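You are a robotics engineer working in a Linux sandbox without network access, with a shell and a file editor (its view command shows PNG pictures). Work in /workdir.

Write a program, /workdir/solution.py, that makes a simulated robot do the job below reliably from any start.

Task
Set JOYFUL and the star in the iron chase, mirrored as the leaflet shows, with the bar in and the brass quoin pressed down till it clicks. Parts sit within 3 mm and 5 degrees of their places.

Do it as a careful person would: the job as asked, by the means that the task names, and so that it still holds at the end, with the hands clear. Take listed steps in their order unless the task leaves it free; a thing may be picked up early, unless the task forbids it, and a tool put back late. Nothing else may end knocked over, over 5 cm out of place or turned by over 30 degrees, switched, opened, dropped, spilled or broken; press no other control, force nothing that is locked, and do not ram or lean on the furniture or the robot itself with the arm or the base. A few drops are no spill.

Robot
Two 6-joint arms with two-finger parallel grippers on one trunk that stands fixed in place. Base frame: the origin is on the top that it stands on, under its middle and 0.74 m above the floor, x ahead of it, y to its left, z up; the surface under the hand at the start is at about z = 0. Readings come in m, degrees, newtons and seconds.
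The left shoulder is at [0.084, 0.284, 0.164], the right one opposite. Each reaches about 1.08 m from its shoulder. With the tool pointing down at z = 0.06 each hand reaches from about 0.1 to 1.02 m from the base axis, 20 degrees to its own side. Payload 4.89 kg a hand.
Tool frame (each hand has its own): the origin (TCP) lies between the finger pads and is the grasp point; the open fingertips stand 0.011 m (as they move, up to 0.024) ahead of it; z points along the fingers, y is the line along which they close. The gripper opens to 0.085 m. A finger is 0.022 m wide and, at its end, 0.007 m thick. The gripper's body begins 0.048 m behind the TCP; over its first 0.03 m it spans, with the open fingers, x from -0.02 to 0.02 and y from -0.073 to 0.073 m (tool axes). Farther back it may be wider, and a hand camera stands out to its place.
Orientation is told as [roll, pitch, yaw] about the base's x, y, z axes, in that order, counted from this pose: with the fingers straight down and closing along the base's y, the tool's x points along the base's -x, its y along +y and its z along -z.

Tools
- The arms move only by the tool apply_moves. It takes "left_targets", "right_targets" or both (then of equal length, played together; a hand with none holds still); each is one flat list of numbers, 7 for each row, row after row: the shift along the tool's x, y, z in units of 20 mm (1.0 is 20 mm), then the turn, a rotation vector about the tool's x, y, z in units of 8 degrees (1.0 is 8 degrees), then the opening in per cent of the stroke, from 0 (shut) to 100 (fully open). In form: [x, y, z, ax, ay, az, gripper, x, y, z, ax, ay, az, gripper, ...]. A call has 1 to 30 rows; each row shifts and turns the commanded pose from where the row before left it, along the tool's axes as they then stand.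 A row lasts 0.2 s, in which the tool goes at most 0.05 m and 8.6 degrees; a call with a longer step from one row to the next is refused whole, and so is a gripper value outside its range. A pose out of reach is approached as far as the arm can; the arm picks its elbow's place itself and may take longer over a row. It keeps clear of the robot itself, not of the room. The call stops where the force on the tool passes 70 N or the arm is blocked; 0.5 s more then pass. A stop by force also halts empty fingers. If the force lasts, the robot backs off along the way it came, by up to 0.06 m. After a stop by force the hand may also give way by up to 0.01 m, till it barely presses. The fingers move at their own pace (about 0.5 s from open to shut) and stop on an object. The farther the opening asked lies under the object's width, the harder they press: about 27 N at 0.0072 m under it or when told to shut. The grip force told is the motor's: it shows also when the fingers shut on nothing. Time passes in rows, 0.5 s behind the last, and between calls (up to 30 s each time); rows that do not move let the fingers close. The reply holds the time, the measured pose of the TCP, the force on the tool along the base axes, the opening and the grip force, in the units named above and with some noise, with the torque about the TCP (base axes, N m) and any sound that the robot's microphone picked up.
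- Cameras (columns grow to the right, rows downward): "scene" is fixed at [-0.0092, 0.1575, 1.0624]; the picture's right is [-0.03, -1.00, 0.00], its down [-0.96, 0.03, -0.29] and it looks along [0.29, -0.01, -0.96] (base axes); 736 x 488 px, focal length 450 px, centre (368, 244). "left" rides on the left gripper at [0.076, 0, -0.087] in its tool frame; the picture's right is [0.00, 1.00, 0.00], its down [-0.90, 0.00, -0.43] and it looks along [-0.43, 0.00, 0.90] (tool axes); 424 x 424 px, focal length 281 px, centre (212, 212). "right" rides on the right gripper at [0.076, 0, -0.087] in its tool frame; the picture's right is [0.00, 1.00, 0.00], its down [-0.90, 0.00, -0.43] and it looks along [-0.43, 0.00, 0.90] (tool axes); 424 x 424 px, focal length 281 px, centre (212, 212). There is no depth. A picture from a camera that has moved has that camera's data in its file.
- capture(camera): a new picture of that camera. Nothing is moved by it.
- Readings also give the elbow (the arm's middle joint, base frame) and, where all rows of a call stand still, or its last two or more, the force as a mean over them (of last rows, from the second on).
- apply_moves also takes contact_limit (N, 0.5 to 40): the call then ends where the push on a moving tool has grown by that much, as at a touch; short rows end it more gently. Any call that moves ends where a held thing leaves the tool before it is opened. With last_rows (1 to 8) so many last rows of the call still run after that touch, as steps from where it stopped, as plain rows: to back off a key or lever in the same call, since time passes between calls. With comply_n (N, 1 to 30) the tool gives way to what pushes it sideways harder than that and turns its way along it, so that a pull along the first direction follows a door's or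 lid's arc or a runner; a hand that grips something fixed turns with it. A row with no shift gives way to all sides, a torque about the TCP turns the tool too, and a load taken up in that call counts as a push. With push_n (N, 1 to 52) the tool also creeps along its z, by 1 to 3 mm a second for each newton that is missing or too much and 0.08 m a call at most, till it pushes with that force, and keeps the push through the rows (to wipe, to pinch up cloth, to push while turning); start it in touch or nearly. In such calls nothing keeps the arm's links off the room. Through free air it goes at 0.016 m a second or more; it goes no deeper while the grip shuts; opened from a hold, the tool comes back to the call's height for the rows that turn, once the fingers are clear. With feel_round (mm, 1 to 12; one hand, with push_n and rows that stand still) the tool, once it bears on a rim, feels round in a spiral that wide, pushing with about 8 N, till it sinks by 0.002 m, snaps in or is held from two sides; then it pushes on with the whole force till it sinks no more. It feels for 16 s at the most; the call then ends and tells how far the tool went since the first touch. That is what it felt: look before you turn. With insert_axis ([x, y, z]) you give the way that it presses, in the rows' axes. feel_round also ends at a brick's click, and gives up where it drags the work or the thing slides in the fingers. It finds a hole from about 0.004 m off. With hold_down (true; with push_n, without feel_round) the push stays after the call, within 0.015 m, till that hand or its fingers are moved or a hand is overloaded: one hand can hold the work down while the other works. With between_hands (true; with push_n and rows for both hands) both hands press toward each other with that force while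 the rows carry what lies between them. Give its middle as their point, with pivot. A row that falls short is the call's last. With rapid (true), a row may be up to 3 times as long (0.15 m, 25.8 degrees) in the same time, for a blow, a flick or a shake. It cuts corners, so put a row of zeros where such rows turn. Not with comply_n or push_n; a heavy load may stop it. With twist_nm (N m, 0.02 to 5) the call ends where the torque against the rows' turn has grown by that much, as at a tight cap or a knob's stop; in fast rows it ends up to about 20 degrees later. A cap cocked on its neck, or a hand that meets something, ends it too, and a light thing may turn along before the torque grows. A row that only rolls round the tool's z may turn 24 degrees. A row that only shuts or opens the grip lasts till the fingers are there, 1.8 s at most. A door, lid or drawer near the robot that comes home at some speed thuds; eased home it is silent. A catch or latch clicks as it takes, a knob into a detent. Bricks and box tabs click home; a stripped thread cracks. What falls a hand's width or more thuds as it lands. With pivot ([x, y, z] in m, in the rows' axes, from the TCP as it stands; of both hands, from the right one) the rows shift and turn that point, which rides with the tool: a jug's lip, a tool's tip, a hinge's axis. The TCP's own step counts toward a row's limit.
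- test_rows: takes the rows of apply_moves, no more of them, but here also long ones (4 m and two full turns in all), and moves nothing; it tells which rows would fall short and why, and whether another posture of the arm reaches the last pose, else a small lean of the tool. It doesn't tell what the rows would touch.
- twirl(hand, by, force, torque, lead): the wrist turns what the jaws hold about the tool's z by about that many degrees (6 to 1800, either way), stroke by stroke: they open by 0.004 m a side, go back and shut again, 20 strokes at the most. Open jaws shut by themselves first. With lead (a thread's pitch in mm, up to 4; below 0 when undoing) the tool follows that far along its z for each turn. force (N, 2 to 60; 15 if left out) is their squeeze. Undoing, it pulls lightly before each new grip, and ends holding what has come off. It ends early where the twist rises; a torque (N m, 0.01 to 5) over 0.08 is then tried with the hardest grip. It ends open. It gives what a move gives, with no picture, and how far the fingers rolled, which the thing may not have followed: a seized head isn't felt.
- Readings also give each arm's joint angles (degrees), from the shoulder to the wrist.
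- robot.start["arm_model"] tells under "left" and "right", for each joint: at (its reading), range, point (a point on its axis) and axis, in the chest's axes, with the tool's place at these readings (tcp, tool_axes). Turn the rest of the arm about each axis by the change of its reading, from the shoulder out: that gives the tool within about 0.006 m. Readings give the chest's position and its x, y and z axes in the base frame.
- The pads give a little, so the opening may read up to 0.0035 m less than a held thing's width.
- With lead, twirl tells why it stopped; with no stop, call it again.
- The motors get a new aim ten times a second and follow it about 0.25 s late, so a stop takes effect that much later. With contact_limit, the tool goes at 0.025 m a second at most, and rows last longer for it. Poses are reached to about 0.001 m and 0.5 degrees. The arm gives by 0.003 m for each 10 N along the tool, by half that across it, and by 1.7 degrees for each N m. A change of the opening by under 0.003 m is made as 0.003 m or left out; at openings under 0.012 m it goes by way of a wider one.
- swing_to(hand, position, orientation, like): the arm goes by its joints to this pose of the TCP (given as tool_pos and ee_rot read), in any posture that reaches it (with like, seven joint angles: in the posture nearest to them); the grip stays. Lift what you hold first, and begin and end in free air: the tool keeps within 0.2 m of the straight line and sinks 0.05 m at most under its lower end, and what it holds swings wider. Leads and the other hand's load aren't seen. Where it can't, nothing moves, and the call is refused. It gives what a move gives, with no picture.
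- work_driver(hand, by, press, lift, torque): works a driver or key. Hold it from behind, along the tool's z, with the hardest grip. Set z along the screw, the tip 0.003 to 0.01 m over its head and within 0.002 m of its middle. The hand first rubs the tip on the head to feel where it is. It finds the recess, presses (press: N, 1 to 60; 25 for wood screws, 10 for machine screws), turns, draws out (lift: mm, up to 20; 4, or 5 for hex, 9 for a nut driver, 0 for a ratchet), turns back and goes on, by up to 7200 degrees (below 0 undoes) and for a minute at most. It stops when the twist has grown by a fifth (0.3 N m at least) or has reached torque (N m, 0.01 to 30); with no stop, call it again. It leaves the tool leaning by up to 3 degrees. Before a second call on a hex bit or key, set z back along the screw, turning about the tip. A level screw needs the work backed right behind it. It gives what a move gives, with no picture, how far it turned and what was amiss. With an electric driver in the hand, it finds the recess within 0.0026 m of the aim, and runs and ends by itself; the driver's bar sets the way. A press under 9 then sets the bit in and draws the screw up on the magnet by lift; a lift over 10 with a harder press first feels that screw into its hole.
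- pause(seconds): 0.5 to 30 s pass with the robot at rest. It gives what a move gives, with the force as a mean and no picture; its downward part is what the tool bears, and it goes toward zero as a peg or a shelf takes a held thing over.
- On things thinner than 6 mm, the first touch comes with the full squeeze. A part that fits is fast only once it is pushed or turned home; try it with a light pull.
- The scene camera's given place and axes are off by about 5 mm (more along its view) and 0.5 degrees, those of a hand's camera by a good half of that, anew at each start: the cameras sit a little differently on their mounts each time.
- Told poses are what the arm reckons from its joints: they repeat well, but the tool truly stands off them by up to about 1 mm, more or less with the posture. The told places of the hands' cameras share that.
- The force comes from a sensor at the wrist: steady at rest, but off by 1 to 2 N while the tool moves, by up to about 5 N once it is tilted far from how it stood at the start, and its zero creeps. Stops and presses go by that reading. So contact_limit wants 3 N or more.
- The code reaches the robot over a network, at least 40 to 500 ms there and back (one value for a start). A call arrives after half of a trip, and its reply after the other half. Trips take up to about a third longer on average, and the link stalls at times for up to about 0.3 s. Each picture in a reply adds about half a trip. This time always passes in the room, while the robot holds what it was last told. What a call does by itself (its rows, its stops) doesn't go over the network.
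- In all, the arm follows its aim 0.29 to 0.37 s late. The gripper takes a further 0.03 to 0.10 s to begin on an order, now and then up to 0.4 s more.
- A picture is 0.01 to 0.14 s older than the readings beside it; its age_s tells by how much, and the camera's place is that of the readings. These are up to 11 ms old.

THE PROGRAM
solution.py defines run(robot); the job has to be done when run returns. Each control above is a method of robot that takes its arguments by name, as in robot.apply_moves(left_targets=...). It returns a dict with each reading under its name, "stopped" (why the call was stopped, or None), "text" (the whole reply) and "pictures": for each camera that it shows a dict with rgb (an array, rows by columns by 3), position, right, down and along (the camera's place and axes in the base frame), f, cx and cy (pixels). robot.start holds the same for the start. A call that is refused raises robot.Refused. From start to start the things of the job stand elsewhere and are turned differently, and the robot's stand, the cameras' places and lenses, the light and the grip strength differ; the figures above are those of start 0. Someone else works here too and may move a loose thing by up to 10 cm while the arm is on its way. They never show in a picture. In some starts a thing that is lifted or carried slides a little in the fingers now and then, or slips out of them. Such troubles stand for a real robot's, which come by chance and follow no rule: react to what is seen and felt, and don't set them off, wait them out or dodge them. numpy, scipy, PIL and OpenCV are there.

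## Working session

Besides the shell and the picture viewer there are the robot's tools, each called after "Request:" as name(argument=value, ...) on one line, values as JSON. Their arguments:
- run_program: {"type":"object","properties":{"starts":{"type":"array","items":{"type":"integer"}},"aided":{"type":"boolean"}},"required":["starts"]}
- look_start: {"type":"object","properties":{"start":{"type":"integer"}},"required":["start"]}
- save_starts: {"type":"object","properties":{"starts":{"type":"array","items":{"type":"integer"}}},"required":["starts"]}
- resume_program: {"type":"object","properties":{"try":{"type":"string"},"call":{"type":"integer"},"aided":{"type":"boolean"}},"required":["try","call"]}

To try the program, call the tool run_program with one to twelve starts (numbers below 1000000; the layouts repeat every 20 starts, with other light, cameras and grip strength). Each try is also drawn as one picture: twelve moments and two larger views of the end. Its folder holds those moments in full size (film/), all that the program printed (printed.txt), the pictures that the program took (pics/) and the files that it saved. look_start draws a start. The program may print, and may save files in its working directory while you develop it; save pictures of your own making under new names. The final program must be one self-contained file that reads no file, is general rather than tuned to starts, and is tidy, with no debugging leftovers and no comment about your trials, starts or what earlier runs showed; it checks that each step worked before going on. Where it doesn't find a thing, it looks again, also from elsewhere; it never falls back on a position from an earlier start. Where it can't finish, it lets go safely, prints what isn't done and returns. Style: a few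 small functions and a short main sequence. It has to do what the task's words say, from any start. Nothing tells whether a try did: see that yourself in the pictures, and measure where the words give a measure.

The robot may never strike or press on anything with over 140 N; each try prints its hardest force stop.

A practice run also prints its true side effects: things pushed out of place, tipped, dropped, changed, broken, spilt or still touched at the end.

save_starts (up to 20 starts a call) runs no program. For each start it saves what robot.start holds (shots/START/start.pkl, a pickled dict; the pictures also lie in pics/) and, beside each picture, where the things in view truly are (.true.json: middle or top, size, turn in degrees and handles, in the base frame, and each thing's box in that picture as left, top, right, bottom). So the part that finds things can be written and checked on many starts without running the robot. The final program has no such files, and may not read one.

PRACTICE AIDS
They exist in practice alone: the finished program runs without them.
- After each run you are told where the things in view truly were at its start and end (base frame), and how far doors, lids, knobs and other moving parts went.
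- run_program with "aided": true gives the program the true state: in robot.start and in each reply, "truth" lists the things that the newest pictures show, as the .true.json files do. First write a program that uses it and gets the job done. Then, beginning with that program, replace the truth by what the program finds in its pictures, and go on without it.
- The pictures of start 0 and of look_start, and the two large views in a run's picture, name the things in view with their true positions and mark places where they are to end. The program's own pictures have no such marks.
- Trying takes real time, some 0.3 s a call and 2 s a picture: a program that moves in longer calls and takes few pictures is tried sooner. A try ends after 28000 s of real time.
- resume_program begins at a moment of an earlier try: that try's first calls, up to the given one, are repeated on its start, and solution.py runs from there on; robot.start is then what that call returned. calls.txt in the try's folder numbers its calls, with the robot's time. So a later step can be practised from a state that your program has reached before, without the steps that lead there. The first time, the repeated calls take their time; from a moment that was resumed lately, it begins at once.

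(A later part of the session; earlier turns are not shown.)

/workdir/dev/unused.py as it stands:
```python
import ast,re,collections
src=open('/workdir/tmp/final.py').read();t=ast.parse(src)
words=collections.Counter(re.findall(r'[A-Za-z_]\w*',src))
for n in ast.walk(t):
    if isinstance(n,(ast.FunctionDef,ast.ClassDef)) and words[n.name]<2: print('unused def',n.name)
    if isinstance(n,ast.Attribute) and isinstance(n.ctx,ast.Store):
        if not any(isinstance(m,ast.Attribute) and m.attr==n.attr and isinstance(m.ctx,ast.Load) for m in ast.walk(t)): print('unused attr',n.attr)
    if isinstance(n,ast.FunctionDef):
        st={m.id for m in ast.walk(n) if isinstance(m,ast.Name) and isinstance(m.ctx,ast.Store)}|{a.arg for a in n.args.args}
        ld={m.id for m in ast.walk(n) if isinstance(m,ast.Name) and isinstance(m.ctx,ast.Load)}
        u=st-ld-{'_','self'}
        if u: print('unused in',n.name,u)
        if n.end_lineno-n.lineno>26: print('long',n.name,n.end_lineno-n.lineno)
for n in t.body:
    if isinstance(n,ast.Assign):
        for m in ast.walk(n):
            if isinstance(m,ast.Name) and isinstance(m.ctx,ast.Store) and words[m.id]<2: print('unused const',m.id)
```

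Request:
run_program(starts=[621,626,628,629,632,635,636,638])

```text
start 621: the program ran to its end; ended at 804 s after 467 calls; force stops 0; side effects: none; picture: runs/046_start621/film.png
truly, at the start (base frame, m): letter j block middle [0.366, 0.07, 0.02], turned 32.0 degrees; letter o block middle [0.227, -0.286, 0.02], turned -90.0 degrees; letter y block middle [0.139, 0.092, 0.018], turned -123.0 degrees; letter f block middle [0.322, -0.321, 0.02], turned 59.0 degrees; letter u block middle [0.135, 0.029, 0.017], turned 80.0 degrees; letter l block middle [0.362, -0.242, 0.02], turned 66.0 degrees; star block middle [0.308, 0.01, 0.02], turned 107.0 degrees; spacing bar middle [0.329, -0.125, 0.017], turned -61.0 degrees; brass quoin middle [0.358, 0.01, 0.019], turned 80.0 degrees; greeting in type leaflet middle [0.538, -0.1, 0.133], turned -95.0 degrees; envelope pack middle [0.57, 0.365, 0.01], turned -83.0 degrees; letterpress board middle [0.265, -0.125, 0.004], turned -90.0 degrees; iron chase middle [0.215, -0.125, 0.017], turned -90.0 degrees
truly, at the end (base frame, m): letter j block middle [0.234, -0.207, 0.025], turned -90.0 degrees; letter o block middle [0.234, -0.182, 0.025], turned -90.0 degrees; letter y block middle [0.234, -0.154, 0.025], turned -90.0 degrees; letter f block middle [0.234, -0.13, 0.025], turned -90.0 degrees; letter u block middle [0.234, -0.104, 0.025], turned -90.0 degrees; letter l block middle [0.234, -0.08, 0.025], turned -90.0 degrees; star block middle [0.234, -0.053, 0.025], turned -90.0 degrees; spacing bar middle [0.209, -0.125, 0.022], turned -90.0 degrees; brass quoin middle [0.19, -0.125, 0.024], turned 90.0 degrees; greeting in type leaflet middle [0.538, -0.1, 0.133], turned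 -95.0 degrees; envelope pack middle [0.57, 0.365, 0.01], turned -83.0 degrees
Setback: gremlin.
Setback: bar had to be slid along.
Setback: there is no way to grip bar.
Setback: the right arm did not get there: stopped in row 14 (right hand): the held thing left the tool; the commanded pose is now the measured one.
Done: all is set and the quoin is home.

start 626: the program ran to its end; ended at 611 s after 421 calls; force stops 0; side effects: none; picture: runs/046_start626/film.png
truly, at the start (base frame, m): letter j block middle [0.254, 0.077, 0.02], turned 162.0 degrees; letter o block middle [0.116, -0.261, 0.02], turned -14.0 degrees; letter y block middle [0.232, 0.163, 0.02], turned -35.0 degrees; letter f block middle [0.344, -0.29, 0.017], turned 86.0 degrees; letter u block middle [0.14, 0.171, 0.02], turned -132.0 degrees; letter l block middle [0.254, -0.233, 0.02], turned -155.0 degrees; star block middle [0.25, 0.01, 0.02], turned -93.0 degrees; spacing bar middle [0.303, -0.075, 0.017], turned -90.0 degrees; brass quoin middle [0.251, -0.075, 0.019], turned -90.0 degrees; greeting in type leaflet middle [0.483, 0.053, 0.133], turned -94.0 degrees; envelope pack middle [0.52, 0.415, 0.01], turned -83.0 degrees
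truly, at the end (base frame, m): letter j block middle [0.183, -0.157, 0.025], turned -90.0 degrees; letter o block middle [0.183, -0.133, 0.025], turned -90.0 degrees; letter y block middle [0.183, -0.105, 0.025], turned -90.0 degrees; letter f block middle [0.183, -0.08, 0.025], turned -90.0 degrees; letter u block middle [0.183, -0.055, 0.025], turned -90.0 degrees; letter l block middle [0.183, -0.03, 0.025], turned -90.0 degrees; star block middle [0.183, -0.003, 0.025], turned -90.0 degrees; spacing bar middle [0.158, -0.075, 0.022], turned -90.0 degrees; brass quoin middle [0.14, -0.075, 0.024], turned -90.0 degrees; greeting in type leaflet middle [0.483, 0.053, 0.133], turned -94.0 degrees
Setback: the right arm did not get there: stopped in row 4 (right hand): the held thing left the tool; the commanded pose is now the measured one.
Setback: gremlin.
Done: all is set and the quoin is home.

start 628: the program ran to its end; ended at 512 s after 359 calls; force stops 0; side effects: none; picture: runs/046_start628/film.png
truly, at the start (base frame, m): letter j block middle [0.302, 0.183, 0.02], turned -110.0 degrees; letter o block middle [0.394, -0.284, 0.02], turned -40.0 degrees; letter y block middle [0.276, 0.134, 0.02], turned -120.0 degrees; letter f block middle [0.298, -0.162, 0.02], turned 157.0 degrees; letter u block middle [0.188, 0.212, 0.018], turned -84.0 degrees; letter l block middle [0.361, -0.083, 0.02], turned -114.0 degrees; star block middle [0.392, 0.127, 0.02], turned 135.0 degrees; spacing bar middle [0.403, -0.025, 0.017], turned -90.0 degrees; brass quoin middle [0.327, 0.126, 0.019], turned -82.0 degrees; greeting in type leaflet middle [0.596, -0.087, 0.133], turned -95.0 degrees; envelope pack middle [0.62, 0.465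, 0.01], turned -83.0 degrees; letterpress board middle [0.315, -0.025, 0.004], turned -90.0 degrees; iron chase middle [0.265, -0.025, 0.017], turned -90.0 degrees
truly, at the end (base frame, m): letter j block middle [0.284, -0.107, 0.025], turned -90.0 degrees; letter o block middle [0.284, -0.082, 0.025], turned -90.0 degrees; letter y block middle [0.284, -0.054, 0.025], turned -90.0 degrees; letter f block middle [0.284, -0.03, 0.025], turned -90.0 degrees; letter u block middle [0.283, -0.005, 0.025], turned -90.0 degrees; letter l block middle [0.283, 0.02, 0.025], turned -90.0 degrees; star block middle [0.284, 0.047, 0.025], turned -90.0 degrees; spacing bar middle [0.258, -0.025, 0.022], turned -90.0 degrees; brass quoin middle [0.24, -0.025, 0.024], turned -90.0 degrees; greeting in type leaflet middle [0.596, -0.087, 0.133], turned -95.0 degrees
Setback: gremlin.
Done: all is set and the quoin is home.

start 629: the program ran to its end; ended at 607 s after 356 calls; force stops 0; side effects: none; picture: runs/046_start629/film.png
truly, at the start (base frame, m): letter j block middle [0.427, 0.063, 0.02], turned 37.0 degrees; letter o block middle [0.27, -0.294, 0.02], turned 76.0 degrees; letter y block middle [0.245, 0.058, 0.02], turned 96.0 degrees; letter f block middle [0.34, -0.309, 0.02], turned -24.0 degrees; letter u block middle [0.204, 0.131, 0.02], turned -165.0 degrees; letter l block middle [0.445, -0.255, 0.017], turned -37.0 degrees; star block middle [0.301, 0.091, 0.02], turned 105.0 degrees; spacing bar middle [0.403, -0.125, 0.017], turned -90.0 degrees; brass quoin middle [0.354, -0.151, 0.019], turned 136.0 degrees; greeting in type leaflet middle [0.591, -0.103, 0.133], turned -87.0 degrees; envelope pack middle [0.62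, 0.365, 0.01], turned -83.0 degrees; letterpress board middle [0.315, -0.125, 0.004], turned -90.0 degrees; iron chase middle [0.265, -0.125, 0.017], turned -90.0 degrees
truly, at the end (base frame, m): letter j block middle [0.284, -0.207, 0.025], turned -90.0 degrees; letter o block middle [0.284, -0.182, 0.025], turned 90.0 degrees; letter y block middle [0.284, -0.154, 0.025], turned -90.0 degrees; letter f block middle [0.284, -0.13, 0.025], turned -90.0 degrees; letter u block middle [0.284, -0.105, 0.025], turned -90.0 degrees; letter l block middle [0.284, -0.08, 0.025], turned -90.0 degrees; star block middle [0.284, -0.053, 0.025], turned -90.0 degrees; spacing bar middle [0.259, -0.125, 0.022], turned -90.0 degrees; brass quoin middle [0.24, -0.125, 0.024], turned 90.0 degrees; greeting in type leaflet middle [0.591, -0.103, 0.133], turned -87.0 degrees; envelope pack middle [0.62, 0.365, 0.01], turned -83.0 degrees
Setback: gremlin.
Done: all is set and the quoin is home.

start 632: the program ran to its end; ended at 607 s after 359 calls; force stops 0; side effects: none; picture: runs/046_start632/film.png
truly, at the start (base frame, m): letter j block middle [0.404, 0.082, 0.02], turned -78.0 degrees; letter o block middle [0.21, -0.359, 0.02], turned -125.0 degrees; letter y block middle [0.209, 0.058, 0.02], turned 80.0 degrees; letter f block middle [0.434, -0.315, 0.02], turned -14.0 degrees; letter u block middle [0.208, 0.115, 0.02], turned -69.0 degrees; letter l block middle [0.351, -0.269, 0.02], turned 164.0 degrees; star block middle [0.352, -0.066, 0.02], turned 168.0 degrees; spacing bar middle [0.418, -0.168, 0.017], turned -74.0 degrees; brass quoin middle [0.409, 0.016, 0.019], turned 172.0 degrees; greeting in type leaflet middle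 [0.603, -0.053, 0.133], turned -93.0 degrees; envelope pack middle [0.62, 0.365, 0.01], turned -83.0 degrees; letterpress board middle [0.315, -0.125, 0.004], turned -90.0 degrees; iron chase middle [0.265, -0.125, 0.017], turned -90.0 degrees
truly, at the end (base frame, m): letter j block middle [0.284, -0.207, 0.025], turned -90.0 degrees; letter o block middle [0.284, -0.182, 0.025], turned -90.0 degrees; letter y block middle [0.284, -0.154, 0.025], turned -90.0 degrees; letter f block middle [0.284, -0.13, 0.025], turned -90.0 degrees; letter u block middle [0.284, -0.105, 0.025], turned -90.0 degrees; letter l block middle [0.284, -0.08, 0.025], turned -90.0 degrees; star block middle [0.284, -0.053, 0.025], turned -90.0 degrees; spacing bar middle [0.259, -0.125, 0.022], turned -90.0 degrees; brass quoin middle [0.24, -0.125, 0.024], turned 90.0 degrees; greeting in type leaflet middle [0.603, -0.053, 0.133], turned -93.0 degrees
Setback: gremlin.
Done: all is set and the quoin is home.

start 635: the program ran to its end; ended at 662 s after 469 calls; force stops 0; side effects: none; picture: runs/046_start635/film.png
truly, at the start (base frame, m): letter j block middle [0.353, 0.079, 0.02], turned 7.0 degrees; letter o block middle [0.255, -0.356, 0.02], turned -22.0 degrees; letter y block middle [0.21, 0.123, 0.02], turned 25.0 degrees; letter f block middle [0.325, -0.34, 0.02], turned -10.0 degrees; letter u block middle [0.42, 0.15, 0.016], turned -77.0 degrees; letter l block middle [0.388, -0.313, 0.02], turned 29.0 degrees; star block middle [0.364, 0.027, 0.02], turned -175.0 degrees; spacing bar middle [0.403, -0.125, 0.017], turned -90.0 degrees; brass quoin middle [0.34, -0.22, 0.019], turned 92.0 degrees; greeting in type leaflet middle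 [0.576, -0.07, 0.133], turned -93.0 degrees; envelope pack middle [0.62, 0.365, 0.01], turned -83.0 degrees; letterpress board middle [0.315, -0.125, 0.004], turned -90.0 degrees; iron chase middle [0.265, -0.125, 0.017], turned -90.0 degrees
truly, at the end (base frame, m): letter j block middle [0.283, -0.207, 0.025], turned -90.0 degrees; letter o block middle [0.283, -0.182, 0.025], turned 90.0 degrees; letter y block middle [0.283, -0.154, 0.025], turned -90.0 degrees; letter f block middle [0.283, -0.13, 0.025], turned -90.0 degrees; letter u block middle [0.283, -0.104, 0.025], turned -90.0 degrees; letter l block middle [0.283, -0.08, 0.025], turned -90.0 degrees; star block middle [0.284, -0.053, 0.025], turned -90.0 degrees; spacing bar middle [0.258, -0.125, 0.022], turned -90.0 degrees; brass quoin middle [0.24, -0.125, 0.024], turned 90.0 degrees; greeting in type leaflet middle [0.576, -0.07, 0.133], turned -93.0 degrees; envelope pack middle [0.62, 0.365, 0.01], turned -83.0 degrees
Setback: F did not come up.
Setback: gremlin.
Setback: no hand can get to J.
Setback: bar had to be slid along.
Setback: bar had to be slid along.
Done: all is set and the quoin is home.

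start 636: the program ran to its end; ended at 632 s after 354 calls; force stops 0; side effects: none; picture: runs/046_start636/film.png
truly, at the start (base frame, m): letter j block middle [0.342, 0.174, 0.02], turned 179.0 degrees; letter o block middle [0.25, -0.267, 0.02], turned -85.0 degrees; letter y block middle [0.205, 0.125, 0.02], turned 168.0 degrees; letter f block middle [0.432, -0.204, 0.02], turned -28.0 degrees; letter u block middle [0.221, 0.203, 0.02], turned -41.0 degrees; letter l block middle [0.303, -0.164, 0.02], turned -94.0 degrees; star block middle [0.355, 0.096, 0.02], turned 46.0 degrees; spacing bar middle [0.403, -0.025, 0.017], turned -90.0 degrees; brass quoin middle [0.351, -0.025, 0.019], turned -90.0 degrees; greeting in type leaflet middle [0.576, 0.048, 0.133], turned -93.0 degrees; envelope pack middle [0.62, 0.465, 0.01], turned -83.0 degrees; letterpress board middle [0.315, -0.025, 0.004], turned -90.0 degrees; iron chase middle [0.265, -0.025, 0.017], turned -90.0 degrees
truly, at the end (base frame, m): letter j block middle [0.283, -0.107, 0.025], turned -90.0 degrees; letter o block middle [0.283, -0.082, 0.025], turned -90.0 degrees; letter y block middle [0.283, -0.054, 0.025], turned -90.0 degrees; letter f block middle [0.283, -0.03, 0.025], turned -90.0 degrees; letter u block middle [0.283, -0.005, 0.025], turned -90.0 degrees; letter l block middle [0.283, 0.02, 0.025], turned -90.0 degrees; star block middle [0.283, 0.047, 0.025], turned -90.0 degrees; spacing bar middle [0.258, -0.025, 0.022], turned -90.0 degrees; brass quoin middle [0.24, -0.025, 0.024], turned -90.0 degrees; greeting in type leaflet middle [0.576, 0.048, 0.133], turned -93.0 degrees
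Setback: gremlin.
Done: all is set and the quoin is home.

start 638: the program ran to its end; ended at 579 s after 406 calls; force stops 0; side effects: none; picture: runs/046_start638/film.png
truly, at the start (base frame, m): letter j block middle [0.298, 0.187, 0.02], turned -43.0 degrees; letter o block middle [0.133, -0.185, 0.017], turned -102.0 degrees; letter y block middle [0.158, 0.13, 0.02], turned -157.0 degrees; letter f block middle [0.274, -0.189, 0.02], turned 29.0 degrees; letter u block middle [0.327, 0.247, 0.017], turned 171.0 degrees; letter l block middle [0.297, -0.072, 0.02], turned 86.0 degrees; star block middle [0.326, 0.095, 0.02], turned 88.0 degrees; spacing bar middle [0.353, -0.025, 0.017], turned -90.0 degrees; brass quoin middle [0.383, 0.107, 0.019], turned -143.0 degrees; greeting in type leaflet middle [0.535, -0.06, 0.133], turned -90.0 degrees; envelope pack middle [0.57, 0.465, 0.01], turned -83.0 degrees; letterpress board middle [0.265, -0.025, 0.004], turned -90.0 degrees; iron chase middle [0.215, -0.025, 0.017], turned -90.0 degrees
truly, at the end (base frame, m): letter j block middle [0.234, -0.107, 0.025], turned -90.0 degrees; letter o block middle [0.234, -0.082, 0.025], turned -90.0 degrees; letter y block middle [0.234, -0.054, 0.025], turned -90.0 degrees; letter f block middle [0.234, -0.03, 0.025], turned -90.0 degrees; letter u block middle [0.234, -0.005, 0.025], turned -90.0 degrees; letter l block middle [0.233, 0.02, 0.025], turned -90.0 degrees; star block middle [0.233, 0.047, 0.025], turned -90.0 degrees; spacing bar middle [0.208, -0.026, 0.022], turned -90.0 degrees; brass quoin middle [0.19, -0.025, 0.024], turned -90.0 degrees; greeting in type leaflet middle [0.535, -0.06, 0.133], turned -90.0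 degrees; jute twine middle [0.58, -0.455, 0.037], turned 90.0 degrees
Setback: O does not lie where it was seen.
Setback: the left arm did not get there: stopped in row 6 (left hand): the held thing left the tool; the commanded pose is now the measured one.
Setback: gremlin.
Done: all is set and the quoin is home.
```

```bash
cd /workdir/dev; export OMP_NUM_THREADS=1; cat final.py; python final.py; python unused.py; wc -l ../tmp/final.py
```

```text
import glob,re,ast
src=''.join(open(f).read() for f in sorted(glob.glob('/workdir/dev/p[1-9]_*.py')))
src=src.replace('def note(*args):\n    pass\n\n\n','')
src=''.join(l for l in src.splitlines(True) if not re.match(r'\s*(if heard: )?note\(',l))
assert 'note(' not in src
ast.parse(src)
open('/workdir/tmp/final.py','w').write(src)
for i,l in enumerate(src.splitlines(),1):
    if len(l)>100: print(i,len(l),l)
print(len(src.splitlines()))
1875
long match_edges 29
long rectangles 31
long likeness 27
unused def run
long transfers 27
long close_up 33
1875 ../tmp/final.py
```

```bash
cd /workdir; sed -n 1,620p tmp/final.py
```

```text
"""Sets JOYFUL and the star in the chase, lays the bar in and presses the quoin home.

The hands' cameras are first measured against the chase. Things are then found by colour and
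outline and fitted by their edges. Each part is gripped where there is room, rolled face up if need
be, lowered into its place by sight and touch, and checked there. After a setback the hand is
emptied, the board is looked over again and the work goes on from what is seen.

Lengths are in mm and angles in degrees. A pose is a 4 x 4 matrix in the base frame. The frames of
the parts are chosen so that a part in its place is turned like the chase: x points to the far
wall, y to the left, z up.
"""
from collections import namedtuple
from functools import lru_cache
from itertools import cycle, islice, product

import cv2
import numpy as np
from scipy.spatial.transform import Rotation

X, Y, Z = BASE_AXES = np.eye(3)


class Trouble(Exception):
    """A step did not work out and has to be tried anew."""


# ---------------------------------------------------------------- geometry

def pose(at=(0, 0, 0), turn=(0, 0, 0)):
    """Pose, or stack of poses, from a position and a rotation vector."""
    at, turn = np.broadcast_arrays(np.asarray(at, float), np.asarray(turn, float))
    result = np.zeros(at.shape[:-1] + (4, 4))
    matrices = Rotation.from_rotvec(np.radians(turn).reshape(-1, 3)).as_matrix()
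    result[..., :3, :3] = matrices.reshape(at.shape + (3,))
    result[..., :3, 3], result[..., 3, 3] = at, 1
    return result


def turn_of(frame):
    return Rotation.from_matrix(frame[..., :3, :3]).as_rotvec(degrees=True)


def between(first, second):
    """The second pose as seen from the first."""
    return np.linalg.inv(first) @ second


def differ(first, second, mm, degrees):
    change = between(first, second)
    return np.linalg.norm(change[:3, 3]) > mm or np.linalg.norm(turn_of(change)) > degrees


def rotate(frame, vectors):
    return np.asarray(vectors, float) @ np.swapaxes(frame[..., :3, :3], -1, -2)


def place(frame, points):
    return rotate(frame, points) + (frame[..., None, :3, 3] if frame.ndim > 2 else frame[:3, 3])


def shifted(frame, by):
    return pose(by) @ frame


def nudged(frame, step, axes=BASE_AXES):
    """The frame shifted and turned about its own origin by six numbers along the given axes."""
    step = np.asarray(step, float)
    result = pose(turn=step[..., 3:] @ axes.T) @ frame
    result[..., :3, 3] = frame[..., :3, 3] + step[..., :3] @ axes.T
    return result


def unit(vectors):
    return vectors / (np.linalg.norm(vectors, axis=-1, keepdims=True) + 1e-9)


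def angle(first, second):
    return np.degrees(np.arccos(np.clip(np.sum(unit(first) * unit(second), -1), -1, 1)))


def turn_onto(first, second):
    """The shortest turn that takes one direction to another."""
    return unit(np.cross(first, second)) * angle(first, second)


def heading(frame):
    return np.degrees(np.arctan2(frame[1, 0], frame[0, 0]))


def corners(box):
    return np.array(list(product(*np.transpose(box))), float)


def box_distance(points, box):
    """Signed distance of points from an upright box, given by two opposite corners."""
    outside = np.abs(points - np.mean(box, 0)) - np.ptp(box, axis=0) / 2
    return np.linalg.norm(np.maximum(outside, 0), axis=-1) + np.minimum(outside.max(-1), 0)


def box_blocks(eye, points, box):
    """Which of the lines of sight from the eye to the points pass through the box."""
    steps = (np.array(box)[:, None] - eye) / (points - eye + 1e-9)
    enter, leave = steps.min(0).max(1), steps.max(0).min(1)
    return (leave - enter > 0.002) & (enter < 0.996) & (leave > 0)


def box_skin(box, step):
    """Points that cover the faces of a box, edges included."""
    axes = [np.linspace(a, b, int(np.ceil(abs(b - a) / step)) + 1) for a, b in np.transpose(box)]
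    points = np.array(list(product(*axes)))
    return points[box_distance(points, box) > -1e-6]


# ---------------------------------------------------------------- the things of the job

def arc(x, y, rx, ry, start, end):
    turns = np.radians(np.linspace(start, end, 3 + int(abs(end - start) * rx / 200)))
    return list(zip(x + rx * np.cos(turns), y + ry * np.sin(turns)))


def rectangle(x, y):
    return [(-x, -y), (x, -y), (x, y), (-x, y)]


# Width and mirrored outline of each block in the order of setting, from right to left.
TYPE = {
    'J': (18, [[(14.5, 2), (14.5, 7)] + arc(-7.7, 0, 7, 7, 90, 270) + [(-4.8, -7), (-4.8, -2)]
               + arc(-7.7, 0, 2, 2, 270, 90)]),
    'O': (30, [arc(0, 0, 14.65, 13.05, 0, 346), arc(0, 0, 9.6, 8, 341, 0)]),
    'Y': (25.5, [[(-0.9, 2.5), (-14.5, 2.5), (-14.5, -2.5), (-0.9, -2.5)]
                 + arc(12, -8.2, 2.6, 2.6, -125, 55) + [(4.5, 0)]
                 + arc(12, 8.2, 2.6, 2.6, -55, 125)]),
    'F': (23, [[(-14.5, -9.5), (14.5, -9.5), (14.5, 9.5), (9.5, 9.5), (9.5, -4.5), (2.5, -4.5),
                (2.5, 6.7), (-2.5, 6.7), (-2.5, -4.5), (-14.5, -4.5)]]),
    'U': (28, [[(14.5, 7), (14.5, 12)] + arc(-2.5, 0, 12, 12, 90, 270)
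               + [(14.5, -12), (14.5, -7)] + arc(-2.5, 0, 7, 7, 270, 90)]),
    'L': (20.5, [[(-14.5, -8.2), (14.5, -8.2), (14.5, -3.2), (-9.5, -3.2), (-9.5, 8.2),
                  (-14.5, 8.2)]]),
    'star': (34, [[arc(-1.3, 0, r, r, 36 * i, 0)[0] for i, r in enumerate([15.8, 6.6] * 5)]]),
}
BLOCK_LENGTH, BODY, RELIEF = 36, 21.5, 1.5
BAR, QUOIN, BOARD = (14, 180, 18), (22, 50, 21), (240, 520, 8.5)
LEAFLET_WIDTH, LEAFLET_LEAN = 425, 26
# The chase, from the middle of its floor: inner half sizes, wall, floor plate and lugs.
INNER_X, INNER_Y, WALL, WALL_TOP, PLATE = 36.65, 91, 9.6, 12, 5
LUG_X, LUG_IN, LUG_OUT, LUG_TOP = -22.6, 25.6, 35.5, 10
UPRIGHT, ON_A_SIDE, FACE_DOWN = [0 * X], [90 * X, -90 * X, 90 * Y, -90 * Y], [180 * X]
# The bar in the chase when it has fallen on its side next to the row.
TOPPLED = pose((INNER_X - BLOCK_LENGTH - BAR[2] / 2, 0, BAR[0] / 2), -90 * Y)


def edge(start, end, first, second, brighter=(0, 0, 0)):
    """Samples along an edge: point, direction, both faces' normals, way to the lighter side."""
    start, end = np.array(start, float), np.array(end, float)
    length = np.linalg.norm(end - start)
    count = int(np.clip(length / 3, 1, 18 + length / 12))
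    return [[start + (end - start) * (i + 0.5) / count, unit(end - start), first, second, brighter]
            for i in range(count)]


def sides(outline, z):
    """Start, end and outward normal of each side of an outline with the solid on its left."""
    ring = np.c_[outline, np.full(len(outline), z)]
    ahead = np.roll(ring, -1, 0)
    return list(zip(ring, ahead, np.cross(unit(ahead - ring), Z)))


class Thing:
    """A rigid thing: boxes that hide and obstruct, edges that can be seen, and its pose."""

    def __init__(self, name, boxes, edges=(), at=None):
        self.name, self.boxes, self.edges, self.pose = name, boxes, np.array(edges, float), at


def distance_to(things, points):
    """How far each point is from the nearest of the things."""
    nearest = np.full(len(points), np.inf)
    for thing in things:
        local = place(np.linalg.inv(thing.pose), points)
        for box in thing.boxes:
            nearest = np.minimum(nearest, box_distance(local, box))
    return nearest


class Part(Thing):
    """A box with its frame in the middle, of one colour but for the darker marks on its top.

    Its sides end at a bevel around its foot. The short ends of a long part count threefold.
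    """

    def __init__(self, name, size, colour, bevel, marks=(), relief=0):
        self.size, self.colour, self.half = np.array(size, float), colour, np.array(size) / 2
        x, y, z = self.half
        edges, down = [], (bevel - 2 * z) * Z
        for a, b, side in sides(rectangle(x, y), z):
            weight = 3 if np.linalg.norm(b - a) < max(size) / 10 else 1
            edges += weight * edge(a, b, side, Z) + edge(a, a + down, side, unit(a - b))
            edges += weight * edge(a + down, b + down, side, unit(side - Z))
        for a, b, side in sides(rectangle(x - bevel, y - bevel), -z):
            edges += edge(a, b, unit(side - Z), -Z)
        for outline in marks if relief else ():
            for a, b, side in sides(outline, z):
                edges += edge(a, b, side, Z, side)
                edges += edge(a + relief * Z, b + relief * Z, -side, Z, side)
        super().__init__(name, [[-self.half, self.half + relief * Z]], edges)
        self.top = np.array(list(product(np.linspace(1 - x, x - 1, int(x)),
                                         np.linspace(1 - y, y - 1, int(y * (1 if relief else 2))),
                                         [z + relief / 2])))
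        depth = sum(np.clip([cv2.pointPolygonTest(np.float32(outline), tuple(point[:2]), True)
                             for point in self.top], -1, 1) / 2 * (-1) ** (i * (relief > 0))
                    for i, outline in enumerate(marks))
        self.marks = unit(depth - np.mean(depth)) if len(marks) else None
        self.skin, self.seat = box_skin(self.boxes[0], 4), None


def make_parts():
    blocks = [Part(name, (BLOCK_LENGTH, width, BODY), 'wood', 1, glyph, RELIEF)
              for name, (width, glyph) in TYPE.items()]
    grooves = [np.add(rectangle(7.8, 0.6), (0, 6 * i)) for i in range(-3, 4)]
    return blocks + [Part('bar', BAR, 'brown', 1), Part('quoin', QUOIN, 'brass', 2, grooves)]


def alike(part):
    """Turns after which a part looks as before."""
    if part.name == 'bar':
        return pose(turn=[0 * X, 180 * X, 180 * Y, 180 * Z])
    return pose(turn=[0 * Z, 180 * Z][:1 + (part.name in ('O', 'quoin'))])


def stances(part):
    """The ways in which a part may rest, by the number of rolls that bring it face up.

    The bar is too long to be gripped by its ends, so its way from a side leads over an end.
    """
    return ([0 * X], [90 * X], [90 * Y]) if part.name == 'bar' else (UPRIGHT, ON_A_SIDE, FACE_DOWN)


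def rolls_needed(part, frame):
    ups = (frame @ alike(part))[:, 2, :3]
    return int(np.argmax([(pose(turn=turns)[:, 2, :3] @ ups.T).max() for turns in stances(part)]))


def place_in_chase(part):
    """Where a part belongs, in the frame of the chase."""
    widths = [width for width, _ in TYPE.values()]
    if part.name in TYPE:
        i = list(TYPE).index(part.name)
        y = sum(widths[:i]) + widths[i] / 2 - INNER_Y + 0.1 * (i + 1) + 0.5 * (part.name == 'star')
        return pose((INNER_X - BLOCK_LENGTH / 2 - 0.3, y, part.half[2]))
    bar_side = INNER_X - BLOCK_LENGTH - BAR[0]
    x = bar_side + BAR[0] / 2 if part.name == 'bar' else (bar_side - INNER_X) / 2
    return pose((x, 0, part.half[2]))


def release_in_chase(part):
    """Where a part is let go. The bar leans back, so that a finger has room beside the row."""
    if part.name != 'bar':
        return place_in_chase(part)
    return pose((LUG_X + 5.3, 0, 0), -18 * Y) @ pose(part.half * (1, 0, 1))


def in_place(part, seat):
    """Whether a part at this pose in the chase counts as set.

    Gaps are closed up later, and only then is it felt whether the bar has fallen on its side.
    """
    offsets = between(place_in_chase(part), seat @ alike(part))
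    miss, slack = offsets[0, :3, 3], 7 * X * (part.name != 'quoin')
    turns = np.linalg.norm(turn_of(offsets), axis=1)
    askew = angle(offsets[:, :3, 1], Y) if part.name == 'bar' else turns
    return (miss < 3.5).all() and (miss + slack > -3.5).all() and askew.min() < 4.5


def overhang(part, seat):
    """For the bar along its slot with one end on the wall, the shift that drops it in. Else 0."""
    x, y, z = (seat - place_in_chase(part))[:3, 3]
    rests_on_wall = part.name == 'bar' and abs(seat[0, 1]) < 0.06 and -11 < x < 3 and 3.5 <= z < 14
    return -np.sign(seat[2, 1] * seat[1, 1]) * (abs(y) + 3) * rests_on_wall


def make_chase():
    x, y, wide, long = INNER_X, INNER_Y, INNER_X + WALL, INNER_Y + WALL
    boxes = [[(-wide, -long, -PLATE), (wide, long, -0.4)]]
    inner = [(-x, y), (x, y), (x, -y), (-x, -y)]
    for s, first, last in ((-1, -LUG_OUT, -LUG_IN), (1, LUG_IN, LUG_OUT)):
        boxes += [[(s * x, -long, 0), (s * wide, long, WALL_TOP)],
                  [(-wide, s * y, 0), (wide, s * long, WALL_TOP)],
                  [(-x, first, 0), (LUG_X, last, LUG_TOP)]]
        inner += [(-x, first), (LUG_X, first), (LUG_X, last), (-x, last)]
    edges = []
    for a, b, side in sides(inner, 0):
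        top = (LUG_TOP if LUG_X in (a[0], b[0]) else WALL_TOP) * Z
        edges += edge(a - 0.4 * Z, b - 0.4 * Z, Z, Z, side)
        edges += edge(a + top, b + top, -side, Z, side)
    for a, b, side in sides(rectangle(wide - 0.6, long - 0.6), WALL_TOP):
        edges += edge(a, b, side, Z)
    return Thing('chase', boxes, edges)


def tip_ahead(gap):
    """How far the fingertips stand ahead of the tool's origin at this opening."""
    return np.interp(gap, [0, 14, 36, 50, 60, 70, 78, 85],
                     [23.9, 24.4, 22.9, 21, 19, 16.4, 13.8, 11.2])


def make_hand(gap, at=None):
    """The gripper in the tool's frame, with the edges of its open fingers."""
    tip, y = tip_ahead(gap), gap / 2
    boxes, edges = [], []
    for s in (-1, 1):
        boxes += [[(-11, s * y, tip - 38), (11, s * (y + 7), tip)],
                  [(-8, s * y, tip - 38), (8, s * (y + 13.5), tip - 6)],
                  [(-15, s * (y + 1), tip - 52), (15, s * (y + 24), tip - 29)],
                  [(-20, s * y / 2, -90), (20, s * (66 + gap / 9), tip - 48)]]
        pad, back = s * (y + 0.43), s * (y + 6.77)
        edges += 3 * edge((11, pad + s, tip - 4), (11, back - s, tip - 4), -Z, -Z, Z)
        edges += edge((-8, pad, tip), (8, pad, tip), -Z, -Z, -s * Y)
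        edges += edge((-11.5, pad, tip - 25), (-11.5, pad, tip - 5), -Z, -Z, -s * Y)
        edges += 2 * edge((11, back, tip - 13), (11, back, tip - 5), -Z, -Z, s * Y)
    return Thing('hand', boxes + [[(-21, -40, -90), (21, 40, -55)]], edges, at)


# What stands behind the fingers, in the tool's frame: body, camera and plug.
WRIST_BOXES = [[(-38, -38, -190), (38, 38, -90)], [(38, -24, -120), (102, 24, -80)],
               [(-54, -22, -122), (-25, 22, -82)]]

# The table with the robot's post, the bracket and the foot of the post, and the feet of the arms.
STAND_BOXES = [[(-2000, -2000, -99), (2000, 2000, 0)], [(-25, -25, 0), (25, 25, 1100)],
               [(-60, -29, 0), (70, 29, 135)], [(-50, -50, 0), (50, 50, 20)],
               [(-15, 345, 0), (135, 495, 100)], [(-15, -495, 0), (135, -345, 100)]]


# ---------------------------------------------------------------- measuring in pictures

MAT_RED, MAT_BLUE = -0.33, -0.16
# How far, in pixels, an edge is looked for in each round of a fit from a rough guess.
WIDE_SEARCH = (6, 4, 3, 2, 1.5)
# How far along the bar its ends are looked for.
SLIDES = np.arange(-60, 61.)


def camera_pose(picture):
    axes = np.array([picture['right'], picture['down'], picture['along']]).T
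    return pose(np.array(picture['position']) * 1000,
                Rotation.from_matrix(axes).as_rotvec(degrees=True))


def sample(image, pixels):
    flat = np.clip(pixels.reshape(-1, pixels.shape[-2], 2), -9, 9999).astype(np.float32)
    values = cv2.remap(image, flat, None, cv2.INTER_LINEAR, borderMode=cv2.BORDER_REPLICATE)
    return values.reshape(pixels.shape[:-1] + image.shape[2:])


class View:
    """A picture with the place of its camera, and the hand that it was taken from.

    Red and blue are told as logarithms of their ratio to green, freed of the camera's colour cast.
    """

    def __init__(self, picture, camera, hand=None):
        self.rgb = np.asarray(picture['rgb'], np.float32)
        self.light = (self.rgb / 255) ** 2.2
        self.tone = np.log(cv2.GaussianBlur(self.rgb, (0, 0), 0.6) + 8)
        self.red, self.blue = (self.tone[..., i] - self.tone[..., 1] for i in (0, 2))
        mat = (self.red < -0.13) & (self.blue < -0.02) & (self.tone[..., 1] > 3.9)
        if mat.mean() > 0.02:
            self.red -= np.median(self.red[mat]) - MAT_RED
            self.blue -= np.median(self.blue[mat]) - MAT_BLUE
        self.focal, self.centre = picture['f'], np.array([picture['cx'], picture['cy']]) - 0.5
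        self.pose, self.hand = camera, hand

    @property
    def eye(self):
        return self.pose[:3, 3]

    def project(self, points):
        local = (points - self.eye) @ self.pose[:3, :3]
        return local[..., :2] / np.maximum(local[..., 2:], 1) * self.focal + self.centre

    def onto(self, pixels, height):
        """Where the lines of sight through these pixels meet the level at this height."""
        flat = (np.asarray(pixels, float) - self.centre) / self.focal
        rays = rotate(self.pose, np.concatenate([flat, np.ones_like(flat[..., :1])], -1))
        drop = np.minimum(rays[..., 2:], -0.05)
        return self.eye + rays * (np.asarray(height)[..., None] - self.eye[2]) / drop

    def frames(self, pixels, margin=4):
        return ((pixels > margin) & (pixels < np.array(self.rgb.shape[1::-1]) - margin)).all(-1)

    def shows(self, points, things):
        """Which points lie in the picture and behind none of the things."""
        seen = self.frames(self.project(points))
        for thing in things:
            inverse = np.linalg.inv(thing.pose)
            eye, local = place(inverse, self.eye), place(inverse, points)
            for box in thing.boxes:
                seen &= ~box_blocks(eye, local, box)
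        return seen

    def cover(self, things, grow=0):
        """Mask of the pixels that the things' boxes take up."""
        mask = np.zeros(self.red.shape, np.uint8)
        for thing in things:
            for box in thing.boxes:
                points = place(thing.pose, box_skin(box, np.ptp(box, axis=0).max() / 3))
                points = points[(points - self.eye) @ self.pose[:3, 2] > 15]
                if len(points):
                    hull = cv2.convexHull(np.int32(self.project(points) + 0.5))
                    cv2.fillConvexPoly(mask, hull, 1)
        return cv2.dilate(mask, np.ones((2 * grow + 1,) * 2)) > 0

    def edges_of(self, thing, frame):
        """Points, pixels and normals of a thing's edges, and which of them stand out clearly."""
        points = place(frame, thing.edges[:, 0])
        along, first, second = (rotate(frame, thing.edges[:, i]) for i in (1, 2, 3))
        sight = unit(self.eye - points)
        facing = np.array([np.sum(sight * first, -1), np.sum(sight * second, -1)])
        clear = np.where(thing.edges[:, 4].any(1), (facing[0] > 0) & (facing[1] > 0.3),
                         (facing.max(0) > 0.12) & (np.abs(facing - 0.05) > 0.07).all(0))
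        pixels = self.project(points)
        normals = unit(self.project(points + along * 0.1) - pixels)[..., ::-1] * (1, -1)
        return points, pixels, normals, clear


def match_edges(view, thing, radius, hiding):
    """Looks across each visible edge sample for the picture's edge.

    Gives the points, their normals in the picture, how far off the edge was found, and a weight.
    """
    points, pixels, normals, clear = view.edges_of(thing, thing.pose)
    others = [other for other in hiding if other is not thing]
    if thing.name != 'hand':
        clear &= view.shows(points, [thing] if len(thing.boxes) > 1 else [])
        for side in (-1, 1):
            clear &= view.shows(points + side * rotate(view.pose, normals @ np.eye(2, 3)), others)
    if not clear.any():
        return points[clear], normals[clear], np.zeros(0), np.zeros(0)
    points, pixels, normals = points[clear], pixels[clear], normals[clear]
    brighter = view.project(points + rotate(thing.pose, thing.edges[clear, 4])) - pixels
    sign = np.sign(np.sum(brighter * normals, 1))
    steps = np.arange(-radius - 2.5, radius + 2.6, 0.5)
    across = pixels[:, None] + steps[:, None] * normals[:, None]
    tangents = normals[:, None, ::-1] * (1, -1)
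    profile = np.mean([sample(view.light, across + t * tangents) for t in np.arange(-1.5, 2)], 0)
    slope = cv2.filter2D(profile, -1, np.array([[-0.1, -0.4, -0.5, 0, 0.5, 0.4, 0.1]]))
    strength = np.linalg.norm(slope, axis=2) * (slope[..., 1] * sign[:, None] >= 0)
    middle = strength[:, 4:-4]
    peaks = middle * ((middle >= strength[:, 3:-5]) & (middle > strength[:, 5:-3]))
    best = (peaks * np.exp(-0.5 * (steps[4:-4] / radius) ** 2)).argmax(1) + 4
    rows = np.arange(len(best))
    before, peak, after = (strength[rows, best + i] for i in (-1, 0, 1))
    offsets = steps[best] + 0.25 * (before - after) / np.minimum(before - 2 * peak + after, -1e-9)
    contrast = peaks[rows, best - 4] / (np.linalg.norm(profile[rows, best], axis=1) + 0.03)
    return points, normals, offsets, np.clip((contrast - 0.08) / 0.4, 0, 1)


def steps_along(view, points, things):
    """How sharply the picture changes at each point of a line, and its pixels between two points.

    The change is below 0 where the picture is smooth, and 0 where the line is hidden.
    """
    seen = np.convolve(view.shows(points, things), np.ones(5), 'same') == 5
    pixels = view.project(points)
    way = np.gradient(pixels, axis=0)
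    scale = np.linalg.norm(way, axis=1)
    reach = unit(way) * np.maximum(1.2, 0.7 * scale)[:, None]
    change = sample(view.tone, pixels + reach) - sample(view.tone, pixels - reach)
    return seen * (0.7 - 1 / (1 + np.linalg.norm(change, axis=1) / 0.25)), scale


def slid_to_ends(views, part, hiding, doubt=2):
    """The pose of a part. That of the bar is slid along it if its ends show off beyond doubt.

    The long edges fit wherever the bar lies along its length. An end shows as a step in the
    picture, with none between it and the middle.
    """
    if part.name != 'bar':
        return part.pose
    along, signs = np.arange(-155, 156.), -0.006 * np.abs(SLIDES)
    others = [other for other in hiding if other is not part]
    for view in views:
        eye = place(np.linalg.inv(part.pose), view.eye) * (1, 0, 1)
        points = place(part.pose, eye / np.abs(eye / part.half).max() + along[:, None] * Y)
        steps, scale = steps_along(view, points, [view.hand] + others)
        for side in (-1, 1):
            beyond = side * (along - SLIDES[:, None]) - part.half[1]
            inner = (beyond * scale < -4) & (side * along > 20)
            signs += (beyond == 0) @ steps
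            signs -= inner @ (np.maximum(steps, 0) * np.minimum(scale, 2) / 3)
    slide = SLIDES[signs.argmax()]
    return part.pose @ pose(slide * (abs(slide) > doubt) * Y)


def leverage(view, points, normals, frame, axes):
    """How far edges move in the picture for each mm and degree that the frame is nudged."""
    local = (points - view.eye) @ view.pose[:3, :3]
    depth = local[:, 2:]
    pull = np.c_[normals, -np.sum(normals * local[:, :2], 1) / depth[:, 0]] * view.focal / depth
    pull = rotate(view.pose, pull)
    return np.c_[pull @ axes, np.radians(np.cross(points - frame[:3, 3], pull) @ axes)]


def robust_step(levers, offsets, weights, so_far, spread, radius):
    """The nudge that best explains the offsets, given how far off the start is likely to be."""
    stiffness, step = (0.6 / np.asarray(spread, float)) ** 2, np.zeros(len(spread))
    for scale in (1, 0.7, 0.5, 0.35, 0.25, 0.25):
        trust = weights / (1 + ((offsets - levers @ step) / (scale * radius)) ** 2) ** 1.5
        step = np.linalg.solve(levers.T @ (levers * trust[:, None]) + np.diag(stiffness),
                               levers.T @ (trust * offsets) - stiffness * so_far)
    return step


def track(thing, views, spread, hiding=(), axes=BASE_AXES, radii=(4, 3, 2, 1.5, 1.5), riders=()):
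    """Refines a thing's pose by its edges and by those of the things that ride along with it.

    Gives the share of the edges that fit, and their number.
    """
    start, moved = thing.pose, np.zeros(6)
    for radius in radii:
        rows = []
        for view, each in product(views, [thing, *riders]):
            in_front = [view.hand, *hiding]
            points, normals, offsets, weights = match_edges(view, each, radius, in_front)
            rows.append(np.c_[leverage(view, points, normals, thing.pose, axes), offsets, weights])
        rows = np.concatenate(rows)
        moved += robust_step(rows[:, :6], rows[:, 6], rows[:, 7], moved, spread, radius)
        before, thing.pose = thing.pose, nudged(start, moved, axes)
        for rider in riders:
            rider.pose = thing.pose @ between(before, rider.pose)
    fits = np.minimum(3 * rows[:, 7], 1) * np.exp(-(rows[:, 6] / 0.9) ** 2)
    return fits.sum() / max(len(fits), 1), len(fits)


def fit_mount(views, chase, told):
    """Where a hand's camera truly sits, from views of the chase and of the open fingers."""
    start, moved = chase.pose, np.zeros(12)
    for radius in (24, 18, 12, 9, 6, 5, 5, 4, 3, 2, 1.5, 1.5):
        rows = []
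        for view in views:
            for thing, weight in ((chase, 0.06), (view.hand, radius < 6)):
                points, normals, offsets, weights = match_edges(view, thing, radius, [view.hand])
                of_chase = leverage(view, points, normals, chase.pose, BASE_AXES) * (thing is chase)
                of_camera = -leverage(view, points, normals, view.pose, view.pose[:3, :3])
                rows.append(np.c_[of_chase, of_camera, offsets, weights * weight, weights])
        rows = np.concatenate(rows)
        moved += robust_step(rows[:, :12], rows[:, 12], rows[:, 13], moved,
                             (6, 6, 1, 0.05, 0.05, 2, 3, 3, 5, 0.3, 0.3, 0.3), radius)
        chase.pose, mount = nudged(start, moved[:6]), told @ pose(moved[6:9], moved[9:])
        for view in views:
            view.pose = view.hand.pose @ mount
    fits = np.abs(rows[rows[:, 14] > 0.5, 12]) < 1.2
    return mount, fits.sum() / max(len(fits), 80 * len(views))


def squared(hold):
    """A part's pose in the tool's frame once the pads have centred it and turned it flat."""
    face = hold[:3, np.abs(hold[1, :3]).argmax()]
    face = face * np.sign(face[1])
    return nudged(hold, np.r_[-hold[1, 3] * Y, turn_onto(face, Y)])


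def fit_in_hand(view, part, hiding):
    """Refines the pose of a held part, which may have slid between the pads. Gives the fit.

    The bar fits fairly well after any slide, most of all with its ends out of sight. So for it all
    guesses are tried, and those that show few edges rank lower.
    """
    start, axes, is_bar = part.pose, view.hand.pose[:3, :3], part.name == 'bar'
    fit, count = track(part, [view], (1, 0.05, 0.1, 0.02, 0.1, 0.05), hiding, axes)
    fits = [(fit * (count > 15) + 0.06, count, part.pose)]
    guesses, spread = product((0, -4, 4), (0, 4), (0, -12, 12)), (2, 0.05, 1, 0.02, 3, 0.05)
    if is_bar:
        guesses, spread = product([0], [0], range(-12, 13, 4)), (2, 0.1, 0.7, 0.02, 3, 0.15)
    for x, z, turn in sorted(guesses, key=np.count_nonzero):
        part.pose = nudged(start, (x, 0, z, 0, turn, 0), axes)
        part.pose = slid_to_ends([view], part, hiding)
        fit, count = track(part, [view], spread, hiding, axes, WIDE_SEARCH)
        slid = np.linalg.norm(between(start, part.pose)[:3, 3] / part.size)
        fits.append((fit * (count > 15) - 0.4 * slid, count, part.pose))
        if not is_bar and max(fit for fit, _, _ in fits) > 0.65:
            break
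    fit, _, part.pose = max(fits, key=lambda item: item[0] * min(1, item[1] / 54) ** is_bar)
    return fit


# ---------------------------------------------------------------- finding things

COLOURS = {
    'mat': lambda red, blue: (red < -0.13) & (blue < -0.05) & (blue > red - 0.1),
    'ink': lambda red, blue: (red + blue > 0.3) & (red > 0.3),
    'paper': lambda red, blue: (abs(red) < 0.12) & (blue > -0.14),
    'wood': lambda red, blue: (red > -0.03) & (red + blue < 0.1) & (blue < -0.08) & (blue > -1),
    'brown': lambda red, blue: (red > 0.15) & (abs(red + blue - 0.17) < 0.3),
    'brass': lambda red, blue: (red > -0.25) & (red < 0.03 - 0.45 * blue) & (blue < -0.1),
}
# How far off a first guess may be, in mm and degrees, for a tilted, a flat and a seated part.
TILTED, FLAT = (8, 8, 4, 6, 6, 8), (8, 8, 0.05, 0.05, 0.05, 8)
SEATED = (0.2, 0.2, 0.01, 0.01, 0.01, 0.2)
QUARTER_TURNS = pose(turn=Rotation.create_group('O').as_rotvec(degrees=True))
ANY_TURNS = pose(turn=Rotation.random(4000, 0).as_rotvec(degrees=True))


def coloured(view, name):
    return COLOURS[name](view.red, view.blue)


def blobs(mask, least):
    """The pixels of each patch of the mask, largest first."""
    _, labels = cv2.connectedComponents(mask.astype(np.uint8))
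    sizes = np.bincount(labels.ravel())
    return [np.argwhere(labels == i)[:, ::-1]
            for i in np.argsort(-sizes) if i and sizes[i] >= least]


def mat_points(view):
    """Points of the largest green patch in a view, and of those that fit on one mat with it."""
    mask = cv2.morphologyEx(coloured(view, 'mat').astype(np.uint8), cv2.MORPH_OPEN, np.ones((3, 3)))
    points = np.zeros((0, 3))
    for pixels in blobs(mask, 150):
        patch = view.onto(pixels, BOARD[2])
```

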